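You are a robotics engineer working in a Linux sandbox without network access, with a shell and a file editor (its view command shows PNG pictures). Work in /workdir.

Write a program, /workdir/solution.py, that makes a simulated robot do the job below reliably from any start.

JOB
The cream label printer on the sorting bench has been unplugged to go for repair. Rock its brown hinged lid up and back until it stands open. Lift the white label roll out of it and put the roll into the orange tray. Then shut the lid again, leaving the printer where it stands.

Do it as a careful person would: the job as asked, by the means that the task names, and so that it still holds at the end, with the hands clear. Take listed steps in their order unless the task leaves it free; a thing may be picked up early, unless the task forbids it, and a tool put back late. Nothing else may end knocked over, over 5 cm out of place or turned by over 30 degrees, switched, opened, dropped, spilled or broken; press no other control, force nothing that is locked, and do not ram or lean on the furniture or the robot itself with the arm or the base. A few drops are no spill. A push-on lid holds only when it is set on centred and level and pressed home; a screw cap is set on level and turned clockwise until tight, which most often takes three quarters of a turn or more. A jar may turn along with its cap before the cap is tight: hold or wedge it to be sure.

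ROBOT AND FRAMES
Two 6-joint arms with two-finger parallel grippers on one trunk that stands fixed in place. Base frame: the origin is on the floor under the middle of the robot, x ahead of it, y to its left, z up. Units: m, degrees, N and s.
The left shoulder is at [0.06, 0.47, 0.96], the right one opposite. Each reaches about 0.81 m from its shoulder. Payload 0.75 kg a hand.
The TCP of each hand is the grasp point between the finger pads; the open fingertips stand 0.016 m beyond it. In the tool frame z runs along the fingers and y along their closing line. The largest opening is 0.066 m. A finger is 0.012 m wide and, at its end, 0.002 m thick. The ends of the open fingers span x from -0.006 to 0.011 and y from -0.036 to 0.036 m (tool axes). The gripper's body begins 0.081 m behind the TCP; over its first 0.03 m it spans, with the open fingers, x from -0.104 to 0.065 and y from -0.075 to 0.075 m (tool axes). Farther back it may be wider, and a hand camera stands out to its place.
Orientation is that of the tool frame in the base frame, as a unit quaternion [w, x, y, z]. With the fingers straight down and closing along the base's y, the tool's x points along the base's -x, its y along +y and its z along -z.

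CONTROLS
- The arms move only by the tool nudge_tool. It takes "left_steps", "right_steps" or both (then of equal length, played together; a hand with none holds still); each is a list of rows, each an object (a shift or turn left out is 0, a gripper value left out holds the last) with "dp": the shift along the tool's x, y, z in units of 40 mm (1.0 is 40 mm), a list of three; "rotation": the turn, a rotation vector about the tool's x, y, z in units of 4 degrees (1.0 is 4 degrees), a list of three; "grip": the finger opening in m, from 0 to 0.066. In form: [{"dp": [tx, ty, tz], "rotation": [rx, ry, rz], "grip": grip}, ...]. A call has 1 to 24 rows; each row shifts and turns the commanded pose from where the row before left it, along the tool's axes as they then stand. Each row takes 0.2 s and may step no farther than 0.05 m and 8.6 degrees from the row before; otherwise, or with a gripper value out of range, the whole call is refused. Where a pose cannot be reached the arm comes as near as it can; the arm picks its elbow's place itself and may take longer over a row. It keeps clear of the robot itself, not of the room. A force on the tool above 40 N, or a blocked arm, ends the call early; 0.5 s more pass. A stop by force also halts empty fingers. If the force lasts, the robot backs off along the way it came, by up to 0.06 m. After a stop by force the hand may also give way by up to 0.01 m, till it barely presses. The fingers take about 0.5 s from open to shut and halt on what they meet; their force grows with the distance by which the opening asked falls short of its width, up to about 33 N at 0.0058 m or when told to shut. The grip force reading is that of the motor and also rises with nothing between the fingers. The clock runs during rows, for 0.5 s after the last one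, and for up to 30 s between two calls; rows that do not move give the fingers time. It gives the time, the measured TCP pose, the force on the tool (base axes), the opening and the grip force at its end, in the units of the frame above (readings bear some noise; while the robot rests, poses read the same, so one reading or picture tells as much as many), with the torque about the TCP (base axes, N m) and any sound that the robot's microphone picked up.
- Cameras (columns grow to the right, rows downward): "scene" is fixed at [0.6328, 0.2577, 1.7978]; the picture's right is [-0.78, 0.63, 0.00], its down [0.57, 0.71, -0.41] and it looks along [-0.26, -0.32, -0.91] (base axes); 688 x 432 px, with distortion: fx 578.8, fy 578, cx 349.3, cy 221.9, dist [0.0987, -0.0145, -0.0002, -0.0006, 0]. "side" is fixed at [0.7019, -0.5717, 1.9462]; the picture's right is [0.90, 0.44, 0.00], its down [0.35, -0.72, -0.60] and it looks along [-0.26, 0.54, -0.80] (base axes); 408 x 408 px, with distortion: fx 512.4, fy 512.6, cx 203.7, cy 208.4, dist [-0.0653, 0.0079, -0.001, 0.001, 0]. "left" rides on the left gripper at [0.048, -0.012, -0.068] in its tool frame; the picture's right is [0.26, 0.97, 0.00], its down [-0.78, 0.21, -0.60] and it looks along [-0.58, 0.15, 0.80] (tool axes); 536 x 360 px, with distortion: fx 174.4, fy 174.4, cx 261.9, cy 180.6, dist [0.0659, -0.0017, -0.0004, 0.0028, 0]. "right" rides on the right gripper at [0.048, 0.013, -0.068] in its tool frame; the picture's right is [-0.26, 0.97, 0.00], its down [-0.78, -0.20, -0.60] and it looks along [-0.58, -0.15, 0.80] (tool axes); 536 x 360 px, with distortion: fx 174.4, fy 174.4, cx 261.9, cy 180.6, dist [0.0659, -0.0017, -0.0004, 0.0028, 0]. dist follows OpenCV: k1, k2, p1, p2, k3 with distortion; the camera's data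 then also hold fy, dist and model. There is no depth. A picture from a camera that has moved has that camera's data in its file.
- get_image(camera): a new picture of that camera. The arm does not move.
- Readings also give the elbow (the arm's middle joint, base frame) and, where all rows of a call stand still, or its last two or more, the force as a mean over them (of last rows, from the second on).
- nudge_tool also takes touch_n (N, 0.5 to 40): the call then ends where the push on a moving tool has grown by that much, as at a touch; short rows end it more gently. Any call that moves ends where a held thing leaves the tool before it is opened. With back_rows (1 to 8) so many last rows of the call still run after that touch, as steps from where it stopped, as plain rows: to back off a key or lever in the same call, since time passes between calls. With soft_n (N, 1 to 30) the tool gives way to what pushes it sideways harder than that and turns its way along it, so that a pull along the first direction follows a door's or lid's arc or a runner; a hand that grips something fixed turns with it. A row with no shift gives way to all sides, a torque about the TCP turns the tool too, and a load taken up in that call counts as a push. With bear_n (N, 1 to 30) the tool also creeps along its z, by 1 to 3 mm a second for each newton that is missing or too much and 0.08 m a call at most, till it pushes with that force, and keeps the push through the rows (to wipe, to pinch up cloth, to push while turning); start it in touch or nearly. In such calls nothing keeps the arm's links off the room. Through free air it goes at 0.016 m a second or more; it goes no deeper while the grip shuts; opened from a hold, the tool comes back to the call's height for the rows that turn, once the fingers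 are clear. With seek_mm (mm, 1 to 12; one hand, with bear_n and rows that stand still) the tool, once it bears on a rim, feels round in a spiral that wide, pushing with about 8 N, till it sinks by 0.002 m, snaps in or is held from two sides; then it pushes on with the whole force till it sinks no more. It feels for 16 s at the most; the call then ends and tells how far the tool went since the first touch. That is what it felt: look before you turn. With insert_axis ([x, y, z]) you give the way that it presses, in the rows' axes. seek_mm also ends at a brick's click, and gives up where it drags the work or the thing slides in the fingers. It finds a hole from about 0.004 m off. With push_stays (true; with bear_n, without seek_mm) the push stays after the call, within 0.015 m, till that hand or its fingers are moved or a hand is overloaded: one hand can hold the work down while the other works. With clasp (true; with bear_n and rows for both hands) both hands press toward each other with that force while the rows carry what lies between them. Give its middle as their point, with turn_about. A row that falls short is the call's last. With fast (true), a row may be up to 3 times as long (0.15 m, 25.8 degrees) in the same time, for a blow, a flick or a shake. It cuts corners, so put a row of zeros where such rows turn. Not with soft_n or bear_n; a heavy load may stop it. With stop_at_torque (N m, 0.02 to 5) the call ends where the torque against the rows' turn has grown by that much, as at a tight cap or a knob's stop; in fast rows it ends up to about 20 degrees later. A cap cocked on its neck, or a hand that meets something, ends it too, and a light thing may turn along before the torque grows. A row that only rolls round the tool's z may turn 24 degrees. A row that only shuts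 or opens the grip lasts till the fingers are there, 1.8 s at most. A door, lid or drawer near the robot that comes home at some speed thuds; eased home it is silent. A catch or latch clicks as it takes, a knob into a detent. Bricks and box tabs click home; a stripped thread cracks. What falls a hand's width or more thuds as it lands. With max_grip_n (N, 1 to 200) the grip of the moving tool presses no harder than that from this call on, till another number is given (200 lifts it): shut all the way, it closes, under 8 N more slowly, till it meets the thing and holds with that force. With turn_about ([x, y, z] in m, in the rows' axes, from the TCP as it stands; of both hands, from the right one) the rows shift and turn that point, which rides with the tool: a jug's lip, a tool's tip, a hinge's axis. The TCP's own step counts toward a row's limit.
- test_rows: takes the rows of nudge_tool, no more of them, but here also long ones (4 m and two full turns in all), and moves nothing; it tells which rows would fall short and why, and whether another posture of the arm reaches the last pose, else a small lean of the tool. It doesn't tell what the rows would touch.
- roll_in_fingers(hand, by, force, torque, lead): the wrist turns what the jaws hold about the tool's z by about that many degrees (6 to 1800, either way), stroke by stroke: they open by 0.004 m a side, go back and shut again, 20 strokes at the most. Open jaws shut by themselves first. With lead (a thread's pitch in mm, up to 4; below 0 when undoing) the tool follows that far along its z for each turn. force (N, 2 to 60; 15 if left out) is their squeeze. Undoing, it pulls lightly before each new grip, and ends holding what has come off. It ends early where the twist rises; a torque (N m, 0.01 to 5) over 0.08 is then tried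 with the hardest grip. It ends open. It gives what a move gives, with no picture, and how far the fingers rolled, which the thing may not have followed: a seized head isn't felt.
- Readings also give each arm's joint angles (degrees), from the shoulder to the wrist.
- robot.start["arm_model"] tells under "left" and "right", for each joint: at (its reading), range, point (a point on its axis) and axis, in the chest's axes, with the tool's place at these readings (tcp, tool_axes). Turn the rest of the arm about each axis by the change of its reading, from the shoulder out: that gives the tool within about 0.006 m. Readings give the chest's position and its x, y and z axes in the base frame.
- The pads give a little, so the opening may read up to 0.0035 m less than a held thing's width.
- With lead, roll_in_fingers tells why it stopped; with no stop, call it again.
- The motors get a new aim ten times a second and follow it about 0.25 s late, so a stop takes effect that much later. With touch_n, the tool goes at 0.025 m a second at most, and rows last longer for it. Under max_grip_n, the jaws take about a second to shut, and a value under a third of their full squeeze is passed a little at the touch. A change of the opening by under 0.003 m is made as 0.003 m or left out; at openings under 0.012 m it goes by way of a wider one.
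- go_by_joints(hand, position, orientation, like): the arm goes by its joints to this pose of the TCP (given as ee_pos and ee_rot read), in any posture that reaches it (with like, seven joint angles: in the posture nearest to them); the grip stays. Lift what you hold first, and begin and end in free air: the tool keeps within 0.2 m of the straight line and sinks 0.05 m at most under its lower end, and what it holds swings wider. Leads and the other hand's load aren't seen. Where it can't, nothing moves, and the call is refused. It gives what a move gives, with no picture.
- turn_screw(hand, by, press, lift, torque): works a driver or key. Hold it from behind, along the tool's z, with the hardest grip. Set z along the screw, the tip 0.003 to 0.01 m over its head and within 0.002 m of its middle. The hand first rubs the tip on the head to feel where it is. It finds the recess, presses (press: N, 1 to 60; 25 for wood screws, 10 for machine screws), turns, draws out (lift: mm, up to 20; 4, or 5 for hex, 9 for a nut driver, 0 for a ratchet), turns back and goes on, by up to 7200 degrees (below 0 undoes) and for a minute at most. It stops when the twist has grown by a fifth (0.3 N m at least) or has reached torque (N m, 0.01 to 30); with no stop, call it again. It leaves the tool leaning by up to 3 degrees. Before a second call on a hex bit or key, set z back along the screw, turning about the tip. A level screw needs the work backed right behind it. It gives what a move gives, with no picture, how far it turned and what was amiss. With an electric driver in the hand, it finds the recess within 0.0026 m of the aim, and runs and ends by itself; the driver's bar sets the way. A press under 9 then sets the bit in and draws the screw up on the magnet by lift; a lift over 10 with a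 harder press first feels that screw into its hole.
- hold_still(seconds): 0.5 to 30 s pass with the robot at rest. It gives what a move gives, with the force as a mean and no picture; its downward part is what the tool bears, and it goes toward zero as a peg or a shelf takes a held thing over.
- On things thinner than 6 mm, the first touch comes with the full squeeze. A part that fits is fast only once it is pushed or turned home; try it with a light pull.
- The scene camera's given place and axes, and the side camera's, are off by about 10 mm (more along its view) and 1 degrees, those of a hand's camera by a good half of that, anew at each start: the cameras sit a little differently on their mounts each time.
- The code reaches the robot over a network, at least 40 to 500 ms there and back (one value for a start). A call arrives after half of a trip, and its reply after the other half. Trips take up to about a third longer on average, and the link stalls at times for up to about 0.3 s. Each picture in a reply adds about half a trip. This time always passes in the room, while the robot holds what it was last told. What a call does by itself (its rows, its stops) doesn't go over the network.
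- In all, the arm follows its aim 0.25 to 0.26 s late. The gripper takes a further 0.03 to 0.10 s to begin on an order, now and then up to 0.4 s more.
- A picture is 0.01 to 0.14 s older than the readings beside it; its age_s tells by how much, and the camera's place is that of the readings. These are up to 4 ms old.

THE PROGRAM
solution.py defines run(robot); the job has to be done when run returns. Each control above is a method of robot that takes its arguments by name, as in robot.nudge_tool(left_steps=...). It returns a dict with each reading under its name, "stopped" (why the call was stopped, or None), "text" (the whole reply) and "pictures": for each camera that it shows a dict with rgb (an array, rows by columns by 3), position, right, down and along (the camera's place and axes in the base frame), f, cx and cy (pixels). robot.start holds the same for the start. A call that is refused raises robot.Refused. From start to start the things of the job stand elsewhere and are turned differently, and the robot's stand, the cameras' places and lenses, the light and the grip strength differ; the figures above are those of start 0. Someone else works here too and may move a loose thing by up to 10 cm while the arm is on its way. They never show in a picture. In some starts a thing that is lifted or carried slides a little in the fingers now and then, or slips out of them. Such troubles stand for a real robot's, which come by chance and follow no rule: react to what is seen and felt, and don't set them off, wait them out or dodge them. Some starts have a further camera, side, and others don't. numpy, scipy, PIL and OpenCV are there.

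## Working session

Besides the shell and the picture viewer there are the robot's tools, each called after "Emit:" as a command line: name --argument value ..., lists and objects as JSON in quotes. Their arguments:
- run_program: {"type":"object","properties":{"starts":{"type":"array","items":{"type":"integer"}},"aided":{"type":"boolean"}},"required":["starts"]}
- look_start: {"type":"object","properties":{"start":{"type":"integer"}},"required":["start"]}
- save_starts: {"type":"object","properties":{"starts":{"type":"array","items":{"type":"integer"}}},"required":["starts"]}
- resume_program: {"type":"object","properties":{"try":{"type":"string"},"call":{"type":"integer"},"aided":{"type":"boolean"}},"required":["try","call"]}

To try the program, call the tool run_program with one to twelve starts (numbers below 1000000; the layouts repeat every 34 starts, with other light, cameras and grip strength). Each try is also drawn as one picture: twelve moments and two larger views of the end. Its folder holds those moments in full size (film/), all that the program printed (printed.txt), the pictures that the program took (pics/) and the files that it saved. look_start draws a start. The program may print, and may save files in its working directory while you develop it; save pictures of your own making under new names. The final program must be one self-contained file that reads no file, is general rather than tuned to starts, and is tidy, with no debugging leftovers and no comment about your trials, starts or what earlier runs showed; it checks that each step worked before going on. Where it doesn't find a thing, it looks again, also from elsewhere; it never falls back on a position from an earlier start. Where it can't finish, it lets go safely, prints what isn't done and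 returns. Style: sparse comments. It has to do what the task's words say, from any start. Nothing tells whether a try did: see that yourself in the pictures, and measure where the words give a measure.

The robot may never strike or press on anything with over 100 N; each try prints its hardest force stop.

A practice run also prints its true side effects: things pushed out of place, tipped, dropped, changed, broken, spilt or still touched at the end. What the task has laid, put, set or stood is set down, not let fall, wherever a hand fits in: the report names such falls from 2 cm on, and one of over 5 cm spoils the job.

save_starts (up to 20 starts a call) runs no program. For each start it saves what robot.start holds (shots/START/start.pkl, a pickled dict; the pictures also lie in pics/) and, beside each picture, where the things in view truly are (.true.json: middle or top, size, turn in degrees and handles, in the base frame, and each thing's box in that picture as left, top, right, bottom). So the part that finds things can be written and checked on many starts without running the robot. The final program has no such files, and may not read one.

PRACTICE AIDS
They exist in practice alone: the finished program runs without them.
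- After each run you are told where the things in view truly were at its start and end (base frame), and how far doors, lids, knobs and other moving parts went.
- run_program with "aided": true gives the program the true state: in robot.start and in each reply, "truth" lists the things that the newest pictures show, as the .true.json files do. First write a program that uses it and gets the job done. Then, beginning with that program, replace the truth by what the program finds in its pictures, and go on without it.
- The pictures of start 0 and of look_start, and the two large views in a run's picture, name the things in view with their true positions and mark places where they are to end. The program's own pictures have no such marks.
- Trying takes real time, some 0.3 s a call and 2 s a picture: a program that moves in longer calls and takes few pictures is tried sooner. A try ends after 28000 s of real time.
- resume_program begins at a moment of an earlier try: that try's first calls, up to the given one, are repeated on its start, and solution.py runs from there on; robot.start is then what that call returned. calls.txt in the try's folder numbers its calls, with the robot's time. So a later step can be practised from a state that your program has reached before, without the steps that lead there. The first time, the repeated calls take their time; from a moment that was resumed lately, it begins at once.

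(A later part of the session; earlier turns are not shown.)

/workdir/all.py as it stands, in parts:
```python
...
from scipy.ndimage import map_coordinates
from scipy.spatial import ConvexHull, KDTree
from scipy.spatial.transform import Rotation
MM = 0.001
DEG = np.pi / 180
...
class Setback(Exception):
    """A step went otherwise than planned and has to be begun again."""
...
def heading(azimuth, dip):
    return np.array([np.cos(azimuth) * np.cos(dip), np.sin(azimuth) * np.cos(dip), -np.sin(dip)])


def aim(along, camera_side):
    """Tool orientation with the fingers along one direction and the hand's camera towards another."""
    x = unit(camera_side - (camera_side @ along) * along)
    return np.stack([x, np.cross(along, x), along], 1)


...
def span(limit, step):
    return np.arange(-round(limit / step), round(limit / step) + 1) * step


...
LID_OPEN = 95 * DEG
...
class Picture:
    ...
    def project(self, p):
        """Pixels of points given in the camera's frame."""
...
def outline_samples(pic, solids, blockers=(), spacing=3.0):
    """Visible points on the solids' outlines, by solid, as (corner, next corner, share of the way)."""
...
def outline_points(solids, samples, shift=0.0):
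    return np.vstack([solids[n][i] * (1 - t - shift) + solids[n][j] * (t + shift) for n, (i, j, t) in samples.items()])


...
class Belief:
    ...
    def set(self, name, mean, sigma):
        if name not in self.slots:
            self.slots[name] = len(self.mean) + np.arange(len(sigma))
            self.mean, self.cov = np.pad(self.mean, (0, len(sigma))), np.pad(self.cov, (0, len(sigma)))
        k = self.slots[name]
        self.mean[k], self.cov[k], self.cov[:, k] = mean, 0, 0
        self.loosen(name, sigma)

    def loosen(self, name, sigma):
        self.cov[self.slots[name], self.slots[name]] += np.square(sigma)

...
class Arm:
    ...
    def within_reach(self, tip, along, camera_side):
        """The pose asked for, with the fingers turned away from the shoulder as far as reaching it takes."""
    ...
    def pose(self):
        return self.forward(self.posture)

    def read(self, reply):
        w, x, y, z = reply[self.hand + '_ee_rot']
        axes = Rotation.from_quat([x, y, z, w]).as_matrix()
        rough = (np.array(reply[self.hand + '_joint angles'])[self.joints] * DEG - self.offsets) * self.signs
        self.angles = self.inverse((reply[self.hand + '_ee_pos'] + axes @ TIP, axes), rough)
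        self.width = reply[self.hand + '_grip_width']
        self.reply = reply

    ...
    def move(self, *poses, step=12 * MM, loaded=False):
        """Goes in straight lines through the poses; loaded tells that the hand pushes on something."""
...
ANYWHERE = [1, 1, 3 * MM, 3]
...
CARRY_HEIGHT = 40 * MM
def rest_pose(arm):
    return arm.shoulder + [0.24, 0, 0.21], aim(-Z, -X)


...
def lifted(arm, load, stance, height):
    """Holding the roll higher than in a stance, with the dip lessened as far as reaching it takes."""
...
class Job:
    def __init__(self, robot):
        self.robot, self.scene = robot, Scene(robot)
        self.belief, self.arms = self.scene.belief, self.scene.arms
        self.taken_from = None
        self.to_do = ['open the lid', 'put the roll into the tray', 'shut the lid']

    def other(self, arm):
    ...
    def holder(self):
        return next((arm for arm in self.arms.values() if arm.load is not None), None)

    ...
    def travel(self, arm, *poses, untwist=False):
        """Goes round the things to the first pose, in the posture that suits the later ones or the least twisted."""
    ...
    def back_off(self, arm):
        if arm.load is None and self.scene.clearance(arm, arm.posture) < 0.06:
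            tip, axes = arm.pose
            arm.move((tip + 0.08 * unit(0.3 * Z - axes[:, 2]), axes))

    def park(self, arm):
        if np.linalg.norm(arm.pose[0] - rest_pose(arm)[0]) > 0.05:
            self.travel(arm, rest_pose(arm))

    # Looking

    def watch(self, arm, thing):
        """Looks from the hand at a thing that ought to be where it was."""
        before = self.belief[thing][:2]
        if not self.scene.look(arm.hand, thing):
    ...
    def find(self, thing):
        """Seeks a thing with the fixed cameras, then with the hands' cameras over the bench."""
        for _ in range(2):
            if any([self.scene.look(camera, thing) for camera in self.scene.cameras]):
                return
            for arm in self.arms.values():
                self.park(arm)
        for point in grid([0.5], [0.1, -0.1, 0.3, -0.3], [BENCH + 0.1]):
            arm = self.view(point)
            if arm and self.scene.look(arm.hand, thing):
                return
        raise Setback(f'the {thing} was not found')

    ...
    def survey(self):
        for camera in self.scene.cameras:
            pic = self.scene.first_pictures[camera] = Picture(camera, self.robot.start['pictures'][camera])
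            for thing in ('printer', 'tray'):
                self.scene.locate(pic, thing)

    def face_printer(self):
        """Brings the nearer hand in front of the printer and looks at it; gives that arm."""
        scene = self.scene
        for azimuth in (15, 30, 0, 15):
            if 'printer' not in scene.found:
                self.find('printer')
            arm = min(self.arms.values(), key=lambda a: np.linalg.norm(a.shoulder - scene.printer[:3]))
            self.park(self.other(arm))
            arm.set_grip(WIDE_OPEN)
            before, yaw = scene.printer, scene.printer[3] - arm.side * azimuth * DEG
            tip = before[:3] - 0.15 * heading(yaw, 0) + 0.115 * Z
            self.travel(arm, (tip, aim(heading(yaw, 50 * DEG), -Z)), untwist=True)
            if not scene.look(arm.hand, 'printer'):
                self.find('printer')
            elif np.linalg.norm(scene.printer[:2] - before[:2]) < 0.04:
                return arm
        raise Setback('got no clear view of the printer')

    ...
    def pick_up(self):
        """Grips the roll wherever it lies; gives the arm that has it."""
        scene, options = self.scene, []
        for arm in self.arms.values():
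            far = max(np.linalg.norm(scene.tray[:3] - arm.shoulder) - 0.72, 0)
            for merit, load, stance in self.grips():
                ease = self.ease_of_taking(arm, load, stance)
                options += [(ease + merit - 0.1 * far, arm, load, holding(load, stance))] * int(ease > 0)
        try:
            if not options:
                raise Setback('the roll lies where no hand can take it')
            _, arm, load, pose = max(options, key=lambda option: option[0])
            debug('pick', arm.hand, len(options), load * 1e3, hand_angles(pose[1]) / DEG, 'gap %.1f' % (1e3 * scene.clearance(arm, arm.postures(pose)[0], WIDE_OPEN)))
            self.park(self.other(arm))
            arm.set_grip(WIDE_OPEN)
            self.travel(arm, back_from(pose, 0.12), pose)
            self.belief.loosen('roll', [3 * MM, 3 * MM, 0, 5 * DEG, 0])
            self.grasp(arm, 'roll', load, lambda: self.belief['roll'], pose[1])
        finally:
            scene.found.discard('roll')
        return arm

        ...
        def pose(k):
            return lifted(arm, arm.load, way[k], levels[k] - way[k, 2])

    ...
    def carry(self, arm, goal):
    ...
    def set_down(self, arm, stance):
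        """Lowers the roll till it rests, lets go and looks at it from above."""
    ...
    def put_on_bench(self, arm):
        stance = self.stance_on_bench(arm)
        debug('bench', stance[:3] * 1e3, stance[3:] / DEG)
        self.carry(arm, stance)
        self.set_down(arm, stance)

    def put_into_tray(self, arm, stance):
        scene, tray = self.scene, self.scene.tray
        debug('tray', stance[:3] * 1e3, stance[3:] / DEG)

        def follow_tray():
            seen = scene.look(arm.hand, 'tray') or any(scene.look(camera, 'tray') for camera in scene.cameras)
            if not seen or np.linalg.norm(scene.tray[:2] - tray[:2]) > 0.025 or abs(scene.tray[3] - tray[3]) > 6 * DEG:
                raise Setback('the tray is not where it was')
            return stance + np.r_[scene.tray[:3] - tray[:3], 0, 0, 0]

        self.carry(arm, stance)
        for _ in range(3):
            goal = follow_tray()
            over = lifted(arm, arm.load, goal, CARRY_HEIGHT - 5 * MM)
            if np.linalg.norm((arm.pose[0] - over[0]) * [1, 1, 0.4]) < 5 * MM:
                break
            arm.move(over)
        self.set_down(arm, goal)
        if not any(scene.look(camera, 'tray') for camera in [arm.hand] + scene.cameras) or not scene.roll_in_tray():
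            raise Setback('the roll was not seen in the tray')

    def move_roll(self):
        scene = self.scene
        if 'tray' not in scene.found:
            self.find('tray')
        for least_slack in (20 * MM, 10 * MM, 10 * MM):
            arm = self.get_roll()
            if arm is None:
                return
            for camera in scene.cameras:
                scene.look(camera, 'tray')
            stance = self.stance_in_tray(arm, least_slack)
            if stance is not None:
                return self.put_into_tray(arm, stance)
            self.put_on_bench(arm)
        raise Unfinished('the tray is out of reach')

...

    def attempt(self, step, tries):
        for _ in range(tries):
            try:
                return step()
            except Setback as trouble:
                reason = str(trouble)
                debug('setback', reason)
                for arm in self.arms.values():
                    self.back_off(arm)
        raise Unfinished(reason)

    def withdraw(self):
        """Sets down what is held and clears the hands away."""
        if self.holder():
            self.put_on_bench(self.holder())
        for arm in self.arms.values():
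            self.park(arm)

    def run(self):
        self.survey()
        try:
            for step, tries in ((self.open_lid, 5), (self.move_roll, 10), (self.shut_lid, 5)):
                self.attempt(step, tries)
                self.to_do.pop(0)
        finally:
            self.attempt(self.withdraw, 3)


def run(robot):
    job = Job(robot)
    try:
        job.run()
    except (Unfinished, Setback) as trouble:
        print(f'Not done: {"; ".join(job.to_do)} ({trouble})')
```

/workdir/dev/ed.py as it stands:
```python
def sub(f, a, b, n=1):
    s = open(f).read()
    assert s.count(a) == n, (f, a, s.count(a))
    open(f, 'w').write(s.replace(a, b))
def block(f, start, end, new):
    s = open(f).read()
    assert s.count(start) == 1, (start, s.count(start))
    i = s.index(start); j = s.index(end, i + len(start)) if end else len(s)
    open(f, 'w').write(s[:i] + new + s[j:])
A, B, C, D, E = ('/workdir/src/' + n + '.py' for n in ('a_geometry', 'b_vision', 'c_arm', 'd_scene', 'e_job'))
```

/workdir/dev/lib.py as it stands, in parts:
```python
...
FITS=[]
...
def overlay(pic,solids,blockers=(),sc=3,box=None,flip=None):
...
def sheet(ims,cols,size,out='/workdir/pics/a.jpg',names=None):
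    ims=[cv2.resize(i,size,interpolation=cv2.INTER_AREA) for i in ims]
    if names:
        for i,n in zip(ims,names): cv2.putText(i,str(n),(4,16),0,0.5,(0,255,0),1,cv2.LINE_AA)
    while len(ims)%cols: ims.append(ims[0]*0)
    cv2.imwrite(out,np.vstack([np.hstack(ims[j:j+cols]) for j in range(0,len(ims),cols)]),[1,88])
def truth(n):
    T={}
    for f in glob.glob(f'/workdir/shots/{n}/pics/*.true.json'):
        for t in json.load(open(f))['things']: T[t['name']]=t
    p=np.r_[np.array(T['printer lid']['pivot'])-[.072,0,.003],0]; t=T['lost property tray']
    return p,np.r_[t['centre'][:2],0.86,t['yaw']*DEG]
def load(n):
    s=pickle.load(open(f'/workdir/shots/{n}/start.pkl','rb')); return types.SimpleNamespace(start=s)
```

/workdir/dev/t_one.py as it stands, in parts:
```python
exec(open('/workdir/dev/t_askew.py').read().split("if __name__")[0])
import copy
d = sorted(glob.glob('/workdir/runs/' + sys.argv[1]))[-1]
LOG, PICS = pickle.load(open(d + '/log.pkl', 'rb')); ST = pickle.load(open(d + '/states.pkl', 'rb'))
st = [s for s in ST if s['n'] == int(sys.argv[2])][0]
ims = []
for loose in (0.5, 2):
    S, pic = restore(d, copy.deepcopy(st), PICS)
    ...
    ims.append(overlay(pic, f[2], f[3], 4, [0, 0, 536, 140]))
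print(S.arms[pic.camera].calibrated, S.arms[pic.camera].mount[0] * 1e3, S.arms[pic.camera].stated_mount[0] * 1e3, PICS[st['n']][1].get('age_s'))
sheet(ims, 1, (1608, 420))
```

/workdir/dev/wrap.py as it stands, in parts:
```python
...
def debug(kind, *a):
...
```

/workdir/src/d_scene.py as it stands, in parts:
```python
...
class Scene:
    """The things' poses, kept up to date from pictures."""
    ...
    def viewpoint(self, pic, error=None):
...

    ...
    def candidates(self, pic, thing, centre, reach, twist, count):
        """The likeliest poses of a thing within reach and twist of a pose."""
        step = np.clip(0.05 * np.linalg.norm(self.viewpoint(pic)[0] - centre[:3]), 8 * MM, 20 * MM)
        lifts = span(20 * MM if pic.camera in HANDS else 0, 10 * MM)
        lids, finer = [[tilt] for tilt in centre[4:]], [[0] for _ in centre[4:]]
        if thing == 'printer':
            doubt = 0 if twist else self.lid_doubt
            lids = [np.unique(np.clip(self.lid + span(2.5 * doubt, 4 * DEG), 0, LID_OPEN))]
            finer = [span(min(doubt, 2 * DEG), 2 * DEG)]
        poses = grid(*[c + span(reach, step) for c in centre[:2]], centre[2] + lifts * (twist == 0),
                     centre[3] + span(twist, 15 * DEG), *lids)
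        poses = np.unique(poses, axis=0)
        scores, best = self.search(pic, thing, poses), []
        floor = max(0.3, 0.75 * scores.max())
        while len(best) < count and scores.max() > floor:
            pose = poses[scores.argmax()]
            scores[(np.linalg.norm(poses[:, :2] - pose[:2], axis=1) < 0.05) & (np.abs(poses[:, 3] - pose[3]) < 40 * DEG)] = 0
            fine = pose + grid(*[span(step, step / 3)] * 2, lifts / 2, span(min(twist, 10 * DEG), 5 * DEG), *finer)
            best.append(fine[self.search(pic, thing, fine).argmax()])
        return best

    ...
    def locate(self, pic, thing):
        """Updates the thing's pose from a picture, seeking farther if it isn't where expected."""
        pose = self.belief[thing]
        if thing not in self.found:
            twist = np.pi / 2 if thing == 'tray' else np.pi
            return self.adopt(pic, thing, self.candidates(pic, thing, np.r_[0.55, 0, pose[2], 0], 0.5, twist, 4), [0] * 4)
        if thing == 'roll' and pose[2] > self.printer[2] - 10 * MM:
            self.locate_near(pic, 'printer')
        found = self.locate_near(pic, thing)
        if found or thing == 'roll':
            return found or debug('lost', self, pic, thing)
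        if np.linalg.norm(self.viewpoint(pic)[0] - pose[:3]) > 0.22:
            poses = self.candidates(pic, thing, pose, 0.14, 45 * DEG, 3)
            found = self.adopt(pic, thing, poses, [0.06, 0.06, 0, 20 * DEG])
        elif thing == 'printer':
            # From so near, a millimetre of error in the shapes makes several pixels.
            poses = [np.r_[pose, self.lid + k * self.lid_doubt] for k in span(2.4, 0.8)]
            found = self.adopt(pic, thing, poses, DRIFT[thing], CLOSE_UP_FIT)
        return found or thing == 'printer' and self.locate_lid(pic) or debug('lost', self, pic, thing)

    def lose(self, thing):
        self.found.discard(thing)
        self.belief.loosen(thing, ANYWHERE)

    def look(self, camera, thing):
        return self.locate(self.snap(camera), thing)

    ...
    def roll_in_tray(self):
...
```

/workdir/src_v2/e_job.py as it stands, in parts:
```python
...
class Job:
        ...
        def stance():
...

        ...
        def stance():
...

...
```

```bash
cd /workdir && for t in tray printer roll; do for c in "left\|right" scene side; do echo "$t $c: ok $(cat runs/01[4-9]*/say.txt runs/02*/say.txt 2>/dev/null | grep -v 245 | grep "loca [0-9]* \($c\) $t" | wc -l) wide $(cat $(ls runs/01[4-9]*/say.txt runs/02*/say.txt | grep -v 245) | grep "loca [0-9]* \($c\) $t WIDE" | wc -l) lost $(cat $(ls runs/01[4-9]*/say.txt runs/02*/say.txt | grep -v 245) | grep "lost [0-9]* \($c\) $t" | wc -l)"; done; done; grep "\(lost.* tray \|tray WIDE\)" $(ls runs/01[4-9]*/say.txt runs/02*/say.txt | grep -v 245) | grep -v "printer\|roll  *\[.*\] *r[0-9]" | cut -c1-190 | head -30; ls shots/*/pics/000_side.png | wc -l
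```

```text
tray left\|right: ok 89 wide 8 lost 3
tray scene: ok 159 wide 4 lost 6
tray side: ok 145 wide 16 lost 4
printer left\|right: ok 1096 wide 2 lost 4
printer scene: ok 66 wide 0 lost 0
printer side: ok 71 wide 0 lost 0
roll left\|right: ok 205 wide 0 lost 16
roll scene: ok 13 wide 0 lost 0
roll side: ok 0 wide 0 lost 0
runs/014_start37/say.txt:  loca 24 right tray WIDE [510.3 137.8 859.1 -10.7]   t103/114 s0 [-65.3 -46.4 129.3] 
runs/015_start1028/say.txt:  lost 21 right tray  [514.  184.5 859.9  85.8]    s0 [-40.8  15.7 158.1] 
runs/015_start1033/say.txt:  lost 21 right tray  [461.6 208.7 860.   28.9]    s0 [-40.7 -15.4 161.8] 
runs/015_start1033/say.txt:  loca 24 right tray WIDE [456.  207.5 859.6  27.6]   t53/101 s0 [-32.6 -16.5  52.6] 
runs/015_start1033/say.txt:  loca 25 right tray WIDE [464.3 201.6 859.4  27.6]   t76/119 s0 [-89.3 -25.2 123.3] 
runs/015_start1034/say.txt:  loca 24 right tray WIDE [408.3 142.8 859.8  21.4]   t84/105 s0 [-66.2 -15.5 129.5] 
runs/016_start7/say.txt:  loca 3 side tray WIDE [542.3 159.2 859.9  65.6]   t51/66 s0  
runs/017_start103/say.txt:  loca 3 side tray WIDE [477.3 138.8 860.  -49.5]   t54/71 s0  
runs/017_start103/say.txt:  lost 30 scene tray  [478.2 137.5 860.  -49.5]   t12/12 s0   T:94.6 [545. -80. 951.] tray [477. 140.] roll [552.  45. 890.]
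runs/017_start103/say.txt:  loca 31 side tray WIDE [468.6 131.  860.  -49.4]   t30/35 s0   T:94.6 [545. -80. 951.] tray [477. 140.] roll [552.  45. 890.]
runs/017_start103/say.txt:  loca 34 left tray WIDE [477.8 141.2 859.1 -46.9]   t81/123 s0 [-12.9 -45.  145.2]  T:94.6 [545. -80. 951.] tray [477. 140.] roll [468. 128. 894.]
runs/017_start107/say.txt:  lost 30 scene tray  [470.3 303.7 860.   34.8]   t22/25 s0   T:94.6 [545.  20. 951.] tray [458. 310.] roll [519. 137. 890.]
runs/017_start110/say.txt:  lost 31 side tray  [521.  177.7 859.9 -94.9]   t16/23 s0   T:94.5 [ 595. -130.  951.] tray [516. 178.] roll [575. -19. 889.]
runs/017_start123/say.txt:  loca 3 side tray WIDE [483.8  80.7 860.   49.7]   t73/91 s0  
runs/017_start123/say.txt:  loca 44 scene tray WIDE [481.2  84.7 859.9  50.2]   t31/31 s0   T:93.2 [ 595. -130.  951.] tray [478.  80.] roll [637.  29. 890.]
runs/017_start123/say.txt:  loca 45 side tray WIDE [478.5  79.3 859.9  50.4]   t36/43 s0   T:93.2 [ 595. -130.  951.] tray [478.  80.] roll [637.  29. 890.]
runs/018_start123/say.txt:  loca 3 side tray WIDE [483.8  80.7 860.   49.7]   t73/91 s0  
runs/018_start123/say.txt:  lost 32 scene tray  [480.6  77.8 859.8  50.1]   t3/3 s0   T:93.6 [ 595. -130.  951.] tray [478.  80.] roll [575.  29. 890.]
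runs/018_start123/say.txt:  lost 44 scene tray  [480.3  77.9 859.7  50.2]   t7/9 s0   T:93.6 [ 595. -130.  951.] tray [478.  80.] roll [584.  12. 889.]
runs/018_start123/say.txt:  lost 56 scene tray  [480.1  77.9 859.7  50.2]   t5/9 s0   T:93.6 [ 595. -130.  951.] tray [478.  80.] roll [587.  16. 889.]
runs/018_start123/say.txt:  loca 61 left tray WIDE [477.3  80.5 858.9  52. ]   t70/119 s0 [ -9.2  48.5 137.8]  T:93.6 [ 595. -130.  951.] tray [478.  80.] roll [480.  78. 894.]
runs/018_start145/say.txt:  loca 25 side tray WIDE [457.3 344.8 859.9  50.4]   t39/57 s0   T:93.7 [545.  20. 951.] tray [451. 350.] roll [492. 202. 890.]
runs/018_start155/say.txt:  lost 33 side tray  [444.3 229.1 859.9  35.9]   t21/23 s0   T:94.2 [545. -80. 951.] tray [432. 231.] roll [546.  52. 890.]
runs/018_start155/say.txt:  lost 45 side tray  [443.6 229.7 859.9  35.9]   t20/21 s0   T:94.2 [545. -80. 951.] tray [432. 231.] roll [560.  61. 889.]
runs/018_start155/say.txt:  loca 46 left tray WIDE [435.1 222.7 860.   39.7]   t169/169 s0 [11.6 -7.  79.6]  T:94.2 [545. -80. 951.] tray [432. 231.] roll [444. 229. 941.]
runs/019_start202/say.txt:  loca 3 side tray WIDE [458.1 158.7 860.   24. ]   t62/76 s0  
runs/019_start211/say.txt:  loca 3 side tray WIDE [545.6 164.6 860.   65.9]   t54/69 s0  
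runs/019_start211/say.txt:  loca 20 scene tray WIDE [536.9 173.3 860.   65.8]   t87/98 s0   T:94.7 [545. -30. 951.] tray [538. 174.] roll [570. -28. 950.]
runs/019_start211/say.txt:  loca 21 side tray WIDE [538.  167.4 860.   66. ]   t29/32 s0   T:94.8 [545. -30. 951.] tray [538. 174.] roll [570. -28. 950.]
runs/019_start211/say.txt:  loca 62 side tray WIDE [537.1 170.4 859.7  65.9]   t43/46 s0   T:94.9 [545. -30. 951.] tray [538. 174.] roll [565. -29. 962.]
34
```

```bash
cd /workdir && cat > /tmp/e3.py <<'EOF'
exec(open('/workdir/dev/ed.py').read())
sub(D, """        if np.linalg.norm(self.viewpoint(pic)[0] - pose[:3]) > 0.22:
""", """        if thing == 'tray' or np.linalg.norm(self.viewpoint(pic)[0] - pose[:3]) > 0.22:
""")
sub(D, "        elif thing == 'printer':\n            # From so near", "        else:\n            # From so near")
sub(D, """            doubt = 0 if twist else self.lid_doubt
            lids = [np.unique(np.clip(self.lid + span(2.5 * doubt, 4 * DEG), 0, LID_OPEN))]
            finer = [span(min(doubt, 2 * DEG), 2 * DEG)]
""", """            notch = (20 if twist else 4) * DEG
            lids = [np.unique(np.clip(self.lid + span(2.5 * self.lid_doubt, notch), 0, LID_OPEN))]
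            finer = [span(min(self.lid_doubt, notch / 2), notch / 2)]
""")
sub(D, """        self.belief.loosen(thing, ANYWHERE)
""", """        self.belief.loosen(thing, ANYWHERE)
        if thing == 'printer':
            self.belief.set('lid', self.lid, [40 * DEG])
""")
sub(E, """        \"\"\"Seeks a thing with the fixed cameras, then with the hands' cameras over the bench.\"\"\"
        for _ in range(2):
            if any([self.scene.look(camera, thing) for camera in self.scene.cameras]):
                return
            for arm in self.arms.values():
                self.park(arm)
""", """        \"\"\"Seeks a thing near its last place, then all over the bench; first with the fixed cameras, then the hands'.\"\"\"
        for earlier_looks in range(3):
            if any([self.scene.look(camera, thing) for camera in self.scene.cameras]):
                return
            self.park_both()
            if earlier_looks:
                self.scene.lose(thing)
""")
sub(E, """            self.travel(arm, rest_pose(arm))

""", """            self.travel(arm, rest_pose(arm))

    def park_both(self):
        for arm in self.arms.values():
            self.park(arm)

""")
sub(E, """        scene, options = self.scene, []
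        for arm in self.arms.values():
            self.park(arm)
""", """        scene, options = self.scene, []
        self.park_both()
""")
sub(E, "self.travel(arm, (tip, aim(heading(yaw, 50 * DEG), -Z)), untwist=True)", "self.travel(arm, arm.within_reach(tip, heading(yaw, 50 * DEG), -Z), untwist=True)")
block(E, "    def put_into_tray(self, arm, stance):", "    def move_roll(self):", '''    def sees_tray(self, arm):
        return any(self.scene.look(camera, 'tray') for camera in [arm.hand] + self.scene.cameras)

    def check_tray(self, arm, stance):
        """Looks at the tray from over a stance; if it is hidden there, from the way back."""
        if self.sees_tray(arm):
            return
        for share in (0.35, 0.7, 1):
            self.carry(arm, stance + share * (self.taken_from - stance))
            if self.sees_tray(arm):
                return self.carry(arm, stance)
        self.put_on_bench(arm)
        self.find('tray')
        raise Setback('lost sight of the tray')

    def put_into_tray(self, arm, stance):
        scene, planned = self.scene, self.scene.tray
        debug('tray', stance[:3] * 1e3, stance[3:] / DEG)
        self.carry(arm, stance)
        for _ in range(3):
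            self.check_tray(arm, stance)
            change = scene.tray - planned
            if np.linalg.norm(change[:2]) > 0.025 or abs(change[3]) > 6 * DEG:
                raise Setback('the tray has moved')
            goal = stance + np.r_[change[:3], 0, 0, 0]
            over = lifted(arm, arm.load, goal, CARRY_HEIGHT - 5 * MM)
            if np.linalg.norm((arm.pose[0] - over[0]) * [1, 1, 0.4]) < 5 * MM:
                break
            arm.move(over)
        self.set_down(arm, goal)
        if not self.sees_tray(arm) or not scene.roll_in_tray():
            raise Setback('the roll was not seen in the tray')

''')
block(E, "    def attempt(self, step, tries):", None, '''    def attempt(self, step, tries):
        """Repeats a step till it has worked; gives None, or what kept it from working."""
        for _ in range(tries):
            try:
                step()
                return None
            except Unfinished as trouble:
                return str(trouble)
            except (Setback, self.robot.Refused, QhullError, np.linalg.LinAlgError) as trouble:
                reason = str(trouble)
                debug('setback', repr(trouble))
                for arm in self.arms.values():
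                    self.back_off(arm)
        return reason

    def withdraw(self):
        """Sets down what is held and clears the hands away."""
        if self.holder():
            self.put_on_bench(self.holder())
        self.park_both()

    def run(self):
        self.survey()
        steps = [('open the lid', self.open_lid, 5), ('put the roll into the tray', self.move_roll, 10),
                 ('shut the lid', self.shut_lid, 5)]
        for k, (_, step, tries) in enumerate(steps):
            trouble = self.attempt(step, tries)
            if trouble is not None:
                print(f'Not done: {"; ".join(name for name, _, _ in steps[k:])} ({trouble})')
                break
        trouble = self.attempt(self.withdraw, 3)
        if trouble is not None:
            print(f'Not done: clear the hands away ({trouble})')


def run(robot):
    Job(robot).run()
''')
sub(E, "        self.to_do = ['open the lid', 'put the roll into the tray', 'shut the lid']\n", "")
sub(A, "from scipy.spatial import ConvexHull, KDTree", "from scipy.spatial import ConvexHull, KDTree, QhullError")
EOF
python /tmp/e3.py && sed -i 's/S.arms\[pic.camera\].calibrated, //' dev/t_one.py && cat dev/inject2.py dev/sum.sh; ls dev
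```

```text
# ======== development: let the roll go in the first rows of the level carry
INJ = dict(n=None)
_send = Arm.send
def send(self, targets, grip=None):
    if INJ['n'] is None:
        INJ['n'] = 1 + int(np.asarray(self.robot.start['pictures']['scene']['rgb']).sum()) % 2
    if self.load is not None and grip is None and INJ['n'] >= 0 and len(targets) > 13:
        n = INJ['n']; INJ['n'] = -1
        t = list(targets[:n + 2]) + [targets[min(n + 1, len(targets) - 1)]] * 3
        say('# INJECT', n, 'of', len(targets))
        if n: _send(self, t[:n])
        _send(self, t[n:n + 3], 0.066)
        _send(self, t[-3:], 0.0)
        return False
    return _send(self, targets, grip)
Arm.send = send
#!/bin/sh
# short digest of runs
for d in /workdir/runs/$1*; do echo "== $(basename $d) $(grep -c . $d/say.txt) lines, $(tail -1 $d/say.txt | cut -c1-9)"; grep -vE "^# (carry|cand|tray)" $d/say.txt | grep -E "^#|lost|stopped|REFUSED|Error|reach|thud|tilt|loca .* roll  .*WIDE|printer WIDE" | sed 's/  */ /g' | cut -c1-${2:-190} | head -${3:-14}; done
base.py
build.sh
cal1.py
cal2.py
cal3.py
cal4.py
cal5.py
chk_kin.py
draw.py
e1.py
e2.py
e3.py
e4.py
e5.py
ed.py
fing.pkl
fits.py
inject.py
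inject2.py
kin.py
lib.py
mont.py
prin.pkl
raw.py
show.py
showthing.py
sum.sh
t1.py
t2.py
t3.py
t_askew.py
t_carry.py
t_face.py
t_loc.py
t_one.py
t_pick.py
t_place.py
t_reg.py
t_survey.py
t_way.py
tc.sh
vis.py
wrap.py
```

```bash
cd /workdir && cat dev/t_survey.py && time python dev/t_survey.py 2>&1 | tail -40
```

```text
exec(open('/workdir/dev/lib.py').read())
ims=[];names=[]
for n in (list(map(int,sys.argv[1:])) or range(34)):
    rob=load(n); P,T=truth(n); t0=time.time(); out=f'{n:2d} '
    for cam in('scene','side'):
        S=Scene(rob); pic=Picture(cam,rob.start['pictures'][cam])
        for th,tr in(('printer',P),('tray',T)):
            FITS.clear(); ok=S.locate(pic,th); e=S.belief[th]-tr
            if th=='tray': e[3]=(e[3]+np.pi/2)%np.pi-np.pi/2
            b=max(FITS,key=lambda f:sum(g for g,_ in f[4].values())) if FITS else None
            sp=np.sum([b[4].get(k,(0,0)) for k in ("body","lid","tray")],0) if b else ''
            out+=f"|{th[0]} {'%4.0f %4.0f %5.1f'%(e[0]*1e3,e[1]*1e3,e[3]/DEG) if ok else '    ---        '} {str(sp):9s} {b[5] if b else 0:3.0f}"
            if b and th=='tray': ims.append(overlay(pic,b[2],b[3])); names.append(f'{n}{cam}')
    print(out,[a.calibrated*1 for a in S.arms.values()],round(time.time()-t0,1))
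sheet(ims[:24],6,(220,220),names=names)
Traceback (most recent call last):
  File "/workdir/dev/t_survey.py", line 14, in <module>
    print(out,[a.calibrated*1 for a in S.arms.values()],round(time.time()-t0,1))
               ^^^^^^^^^^^^
AttributeError: 'Arm' object has no attribute 'calibrated'
real	0m5.819s
user	0m7.645s
sys	0m0.217s
```

```bash
cd /workdir && sed -i 's/\[a.calibrated\*1 for a in S.arms.values()\]/[int(a.mount is not a.stated_mount) for a in S.arms.values()]/' dev/t_survey.py && time python dev/t_survey.py 2>&1 | tail -40
```

```text
 0 |p   -4   -0  -0.7 [205 209]   1|t   -1   -0  -0.8 [90 96]     0|p    2   -1   0.1 [143 151]   1|t    3   -1   0.5 [69 73]     0 [1, 1] 5.4
 1 |p    8   -1   0.0 [120 152]   3|t    8   -1  -0.1 [74 75]     0|p  -15    8   0.1 [119 136]   1|t  -13    8  -0.3 [58 72]     0 [1, 1] 4.3
 2 |p   -7   -4  -0.0 [241 244]   1|t   -6   -4   0.4 [106 122]   1|p   -5   -8   0.6 [103 107]   0|t   -8  -10   1.2 [50 51]     1 [1, 1] 4.9
 3 |p    3   -5  -0.6 [205 215]   1|t    8   -4  -1.5 [112 115]   0|p   -7    7   0.3 [168 169]   1|t   -8    5  -0.6 [75 77]     0 [1, 1] 4.8
 4 |p    5   -0   0.8 [102 116]   1|t    0   -2  -0.6 [66 84]     0|p    7    1  -0.3 [186 205]   0|t   10    1   0.0 [79 82]     0 [1, 1] 5.3
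 5 |p   20    4   0.1 [148 156]   1|t   21    5   0.3 [64 79]     0|p   -1   -6   0.1 [156 161]   1|t   -0   -4  -0.3 [93 99]     0 [1, 1] 4.9
 6 |p    4   -4  -0.0 [123 132]   0|t    8   -3  -0.6 [ 54 105]   0|p   12   -7  -0.2 [199 214]   1|t   15   -6  -0.4 [ 63 109]   0 [1, 1] 5.0
 7 |p     ---         [ 5 80]     0|t   -2   -3  -0.7 [102 106]   0|p    4  -12   0.3 [142 151]   0|t    5  -16  -0.6 [51 66]     0 [1, 1] 4.8
 8 |p    3   11  -0.6 [204 223]   0|t    8   11  -0.5 [105 106]   1|p     ---         [11 21]     1|t    0   -8   1.2 [61 74]     1 [1, 1] 5.5
 9 |p   -1    3   1.0 [189 197]   2|t   -4   -2   0.7 [ 71 104]   0|p    6   -7   0.3 [119 126]   0|t    6   -7  -0.4 [74 75]     0 [1, 1] 5.4
10 |p   -1  -10  -1.0 [171 173]   5|t    5   -5  -0.9 [113 122]   0|p   -4   -4   0.5 [194 200]   1|t   -6   -4  -0.4 [88 98]     0 [1, 1] 4.9
11 |p   -4    2  -0.3 [125 139]   1|t   -2    3  -0.8 [103 111]   0|p   -3   -2   0.1 [204 222]   3|t   -3   -2   0.0 [88 94]     0 [1, 1] 5.5
12 |p   -4    1  -0.2 [185 203]   1|t   -1   -0   0.1 [104 119]   0|p     ---         [ 3 30]     1|t   -7    4  -0.4 [66 70]     0 [1, 1] 5.2
13 |p    6   10   0.7 [199 205]   1|t    4   10   0.9 [97 99]     0|p    7   -6  -0.1 [145 150]   1|t   10   -8   0.1 [57 72]     0 [1, 1] 5.7
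14 |p   -5    3   0.5 [129 146]   1|t   -5    4   0.3 [86 86]     0|p    1    0  -0.0 [192 198]   0|t    2    0   0.1 [ 93 102]   0 [1, 1] 5.3
15 |p   -2   -1  -0.5 [195 200]   1|t    1    2  -0.3 [106 119]   0|p    2   -1   0.0 [128 136]   0|t    4    2   0.2 [68 73]     0 [1, 1] 5.3
16 |p   11    2   0.4 [174 182]   1|t    9   -2  -0.1 [ 57 110]   0|p    7    3  -0.5 [142 148]   1|t   12    3  -0.9 [70 73]     0 [1, 1] 5.6
17 |p  -11   -2   0.0 [173 176]   1|t  -12   -4  -0.1 [85 87]     1|p    4   -2  -0.7 [148 169]   1|t    9   -4  -1.2 [57 74]     0 [1, 1] 5.3
18 |p   -2   -3  -0.6 [127 143]   3|t   -0   -4  -0.7 [57 58]     0|p   -6   -3  -0.2 [141 149]   1|t   -2   -2  -0.4 [87 88]     0 [1, 1] 5.4
19 |p   -1    7   1.3 [185 197]   1|t   -8    4   1.6 [ 65 103]   0|p   -3   -0  -0.2 [142 150]   0|t   -5   -4   0.3 [51 66]     0 [1, 1] 5.0
20 |p  -14   -5  -0.2 [180 197]   1|t  -12   -7  -0.7 [102 105]   1|p    0    0  -0.3 [125 141]   1|t    3   -1   0.0 [65 65]     0 [1, 1] 4.3
21 |p    8    6  -0.5 [169 173]   1|t   12    6  -0.3 [77 79]     0|p   -3   -6   0.2 [109 127]   1|t   -3   -6  -0.1 [68 70]     0 [1, 1] 4.5
22 |p   11   -6   1.3 [149 151]   1|t    7  -10   0.9 [ 97 100]   1|p  -10   10  -0.6 [121 135]   1|t   -6   10  -0.1 [50 61]     0 [1, 1] 5.5
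23 |p   21   -1   0.8 [149 155]   1|t   19   -5   0.1 [64 79]     0|p   -5   -2  -0.6 [162 174]   1|t   -0    2  -1.2 [ 74 100]   0 [1, 1] 4.3
24 |p    4   12   1.6 [ 99 102]   2|t   -6    7   1.3 [88 91]     0|p     ---         [ 1 57]     1|t    1  -13   0.1 [61 76]     0 [1, 1] 5.2
25 |p   -6   -6   0.2 [181 199]   2|t   -6   -9  -0.2 [ 86 102]   0|p     ---         [35 96]     2|t    8   -7  -0.4 [63 78]     0 [1, 1] 4.7
26 |p  -14    1   0.4 [195 206]   2|t   49 -210  84.6 [ 37 106]   1|p  -11    4  -0.4 [ 92 114]   0|t   -9    7  -0.8 [72 72]     1 [1, 1] 4.4
27 |p   -4  -12  -0.4 [183 188]   1|t   -2  -14  -0.5 [100 103]   1|p    1   -5   0.2 [118 127]   0|t    2   -3  -0.2 [76 77]     1 [1, 1] 4.3
28 |p    5    2   0.3 [166 170]   1|t    5   -1   0.2 [80 84]     0|p    5   -5  -0.3 [197 207]   1|t    7   -8  -0.7 [65 80]     0 [1, 1] 4.9
29 |p    6    5  -0.1 [175 191]   1|t    6    3   0.8 [ 96 106]   1|p     ---         [ 27 101]   1|t   -3   10  -1.2 [82 82]     0 [1, 1] 5.0
30 |p   12   -4  -0.7 [129 132]   1|t   17   -2  -0.6 [65 72]     1|p    2   -2  -0.2 [148 158]   0|t    3    1   0.1 [88 94]     1 [1, 1] 4.4
31 |p  -17   -5   0.2 [123 129]   1|t  -21   -4  -0.1 [ 85 104]   0|p   -2    0  -0.3 [144 153]   1|t   -1    0   0.8 [65 67]     0 [1, 1] 5.7
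32 |p   -5    7   0.9 [210 218]   1|t   -6    3   1.0 [ 81 106]   0|p   22   22  -1.1 [108 122]   1|t   27   23  -0.3 [46 56]     0 [1, 1] 6.2
33 |p    1    2  -0.7 [200 211]   1|t    5    2  -0.5 [ 94 107]   0|p    8   -3  -0.1 [113 121]   0|t    8   -5   0.4 [58 59]     0 [1, 1] 5.7
real	2m53.278s
user	3m52.428s
sys	0m4.603s
```

```bash
cd /workdir && cat > dev/t_s2.py <<'EOF'
exec(open('/workdir/dev/lib.py').read())
ims=[];names=[]
for w in sys.argv[1:]:
    n,cam=w.split(':'); n=int(n); rob=load(n); P,T=truth(n)
    S=Scene(rob); pic=Picture(cam,rob.start['pictures'][cam])
    im=np.ascontiguousarray(pic.rgb[...,::-1]).copy()
    for th,tr in(('printer',P),('tray',T)):
        FITS.clear(); ok=S.locate(pic,th)
        print(w,th,ok,S.belief[th]*[1e3,1e3,1e3,1/DEG],tr*[1e3,1e3,1e3,1/DEG])
        for f in FITS:
            print('   ',f[6][:4]*[1e3,1e3,1e3,1/DEG],{k:v for k,v in f[4].items() if k in('body','lid','tab','tray')})
            sm=outline_samples(pic,f[2],f[3],3.0)
            if sm:
                for u in pic.project(outline_points(f[2],sm)): cv2.circle(im,(int(u[0]),int(u[1])),0,(255,0,255) if th=='tray' else (0,255,0),-1)
    ims.append(im); names.append(w)
sheet(ims,2,(688,432),names=names)
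EOF
python dev/t_s2.py 26:scene 7:scene 6:scene 16:scene
```

```text
26:scene printer True [531.   20.8 951.9   0.4] [545.  20. 951.   0.]
    [531.   20.8 951.9   0.4] {'body': (112, 116), 'lid': (83, 90), 'tab': (16, 17)}
26:scene tray True [556.8  64.6 860.   -2.4] [508. 275. 860.  93.]
    [556.8  64.6 860.   -2.4] {'tray': (32, 64)}
    [498.1 275.3 860.  -79.3] {'tray': (31, 106)}
    [576.2  44.5 860.   87.4] {'tray': (30, 63)}
    [500.3 275.  860.   93.3] {'tray': (37, 106)}
7:scene printer False [  0.   0. 951.   0.] [545. -30. 951.   0.]
    [ 210.5  -25.3  951.  -110.9] {'body': (3, 51), 'lid': (2, 29)}
    [ 192.5 -120.   951.   -79. ] {'body': (1, 41), 'lid': (5, 48)}
    [ 191.  -384.8  951.   -70.7] {'body': (1, 38), 'lid': (3, 26)}
    [603.1 198.1 951.  159. ] {'body': (0, 82), 'lid': (1, 71), 'tab': (4, 15)}
7:scene tray True [535.9 171.1 859.9  65.3] [538. 174. 860.  66.]
    [535.9 171.1 859.9  65.3] {'tray': (102, 106)}
    [ 535.5  171.1  860.  -114.2] {'tray': (88, 107)}
    [536.6 168.  860.  -50.5] {'tray': (19, 122)}
    [535.2 167.2 860.   -0.6] {'tray': (11, 114)}
6:scene printer True [548.5  15.7 951.2  -0. ] [545.  20. 951.   0.]
    [548.5  15.7 951.2  -0. ] {'body': (56, 58), 'lid': (67, 74), 'tab': (25, 25)}
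    [  82.6 -360.1  951.    44.6] {'body': (0, 44), 'lid': (19, 38)}
6:scene tray True [501.  240.6 860.   50.4] [493. 244. 860.  51.]
    [501.  240.6 860.   50.4] {'tray': (54, 105)}
    [492.9 255.5 860.    1.7] {'tray': (9, 105)}
    [453.7 230.5 860.   17.9] {'tray': (3, 105)}
    [496.  239.2 860.  -55.2] {'tray': (17, 105)}
16:scene printer True [ 555.9 -178.2  950.4    0.4] [ 545. -180.  951.    0.]
    [ 555.9 -178.2  950.4    0.4] {'body': (90, 95), 'lid': (84, 87), 'tab': (14, 15)}
    [ 249.6 -295.   951.   -55.3] {'body': (1, 39), 'lid': (1, 10)}
    [ 609.5  132.   951.  -154.2] {'body': (12, 91), 'lid': (10, 90), 'tab': (0, 16)}
    [594.8 150.5 951.  180.6] {'body': (0, 88), 'lid': (4, 80), 'tab': (0, 16)}
16:scene tray True [544.   84.  860.   36.9] [ 535.   86.  860. -143.]
    [544.   84.  860.   36.9] {'tray': (57, 110)}
    [522.1  61.7 860.  -39.6] {'tray': (15, 108)}
    [541.1  82.4 860.   58.9] {'tray': (26, 110)}
    [567.1 107.7 860.  -44.1] {'tray': (19, 112)}
```

View /workdir/pics/a.jpg

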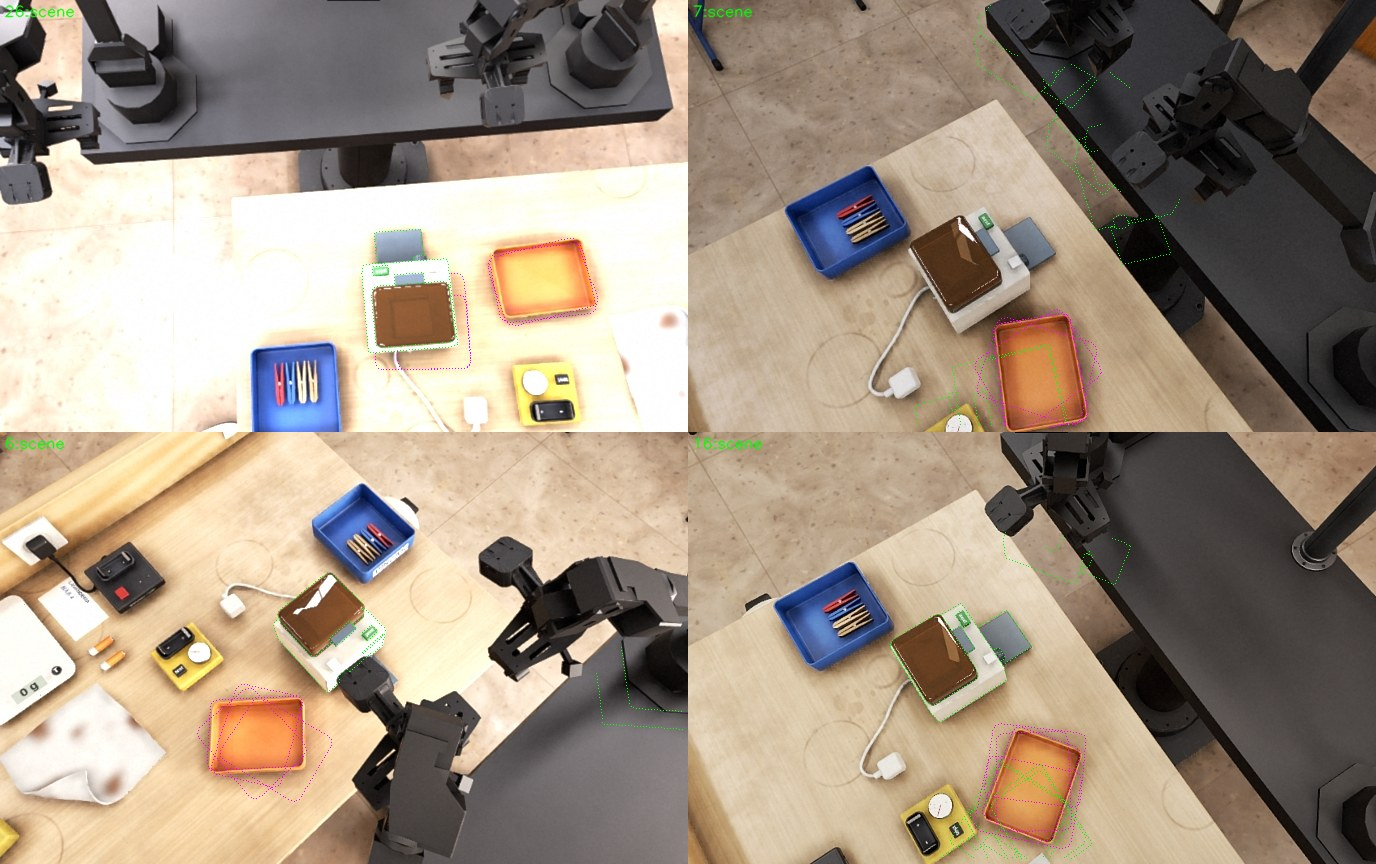

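```bash
cd /workdir && cat > dev/t_s3.py <<'EOF'
exec(open('/workdir/dev/lib.py').read())
ims=[];names=[]
for w in sys.argv[1:]:
    n,cam=w.split(':'); n=int(n); rob=load(n); P,T=truth(n)
    S=Scene(rob); pic=Picture(cam,rob.start['pictures'][cam])
    S.locate(pic,'printer'); FITS.clear(); S.locate(pic,'tray')
    f=max(FITS,key=lambda f:f[4].get('tray',(0,))[0])
    ims.append(overlay(pic,f[2],f[3],5)); names.append(w+str(f[4]))
sheet(ims,3,(500,500),names=names)
EOF
python dev/t_s3.py 26:scene 6:scene 16:scene 6:side 19:scene 9:scene
```

```text
(no output)
```

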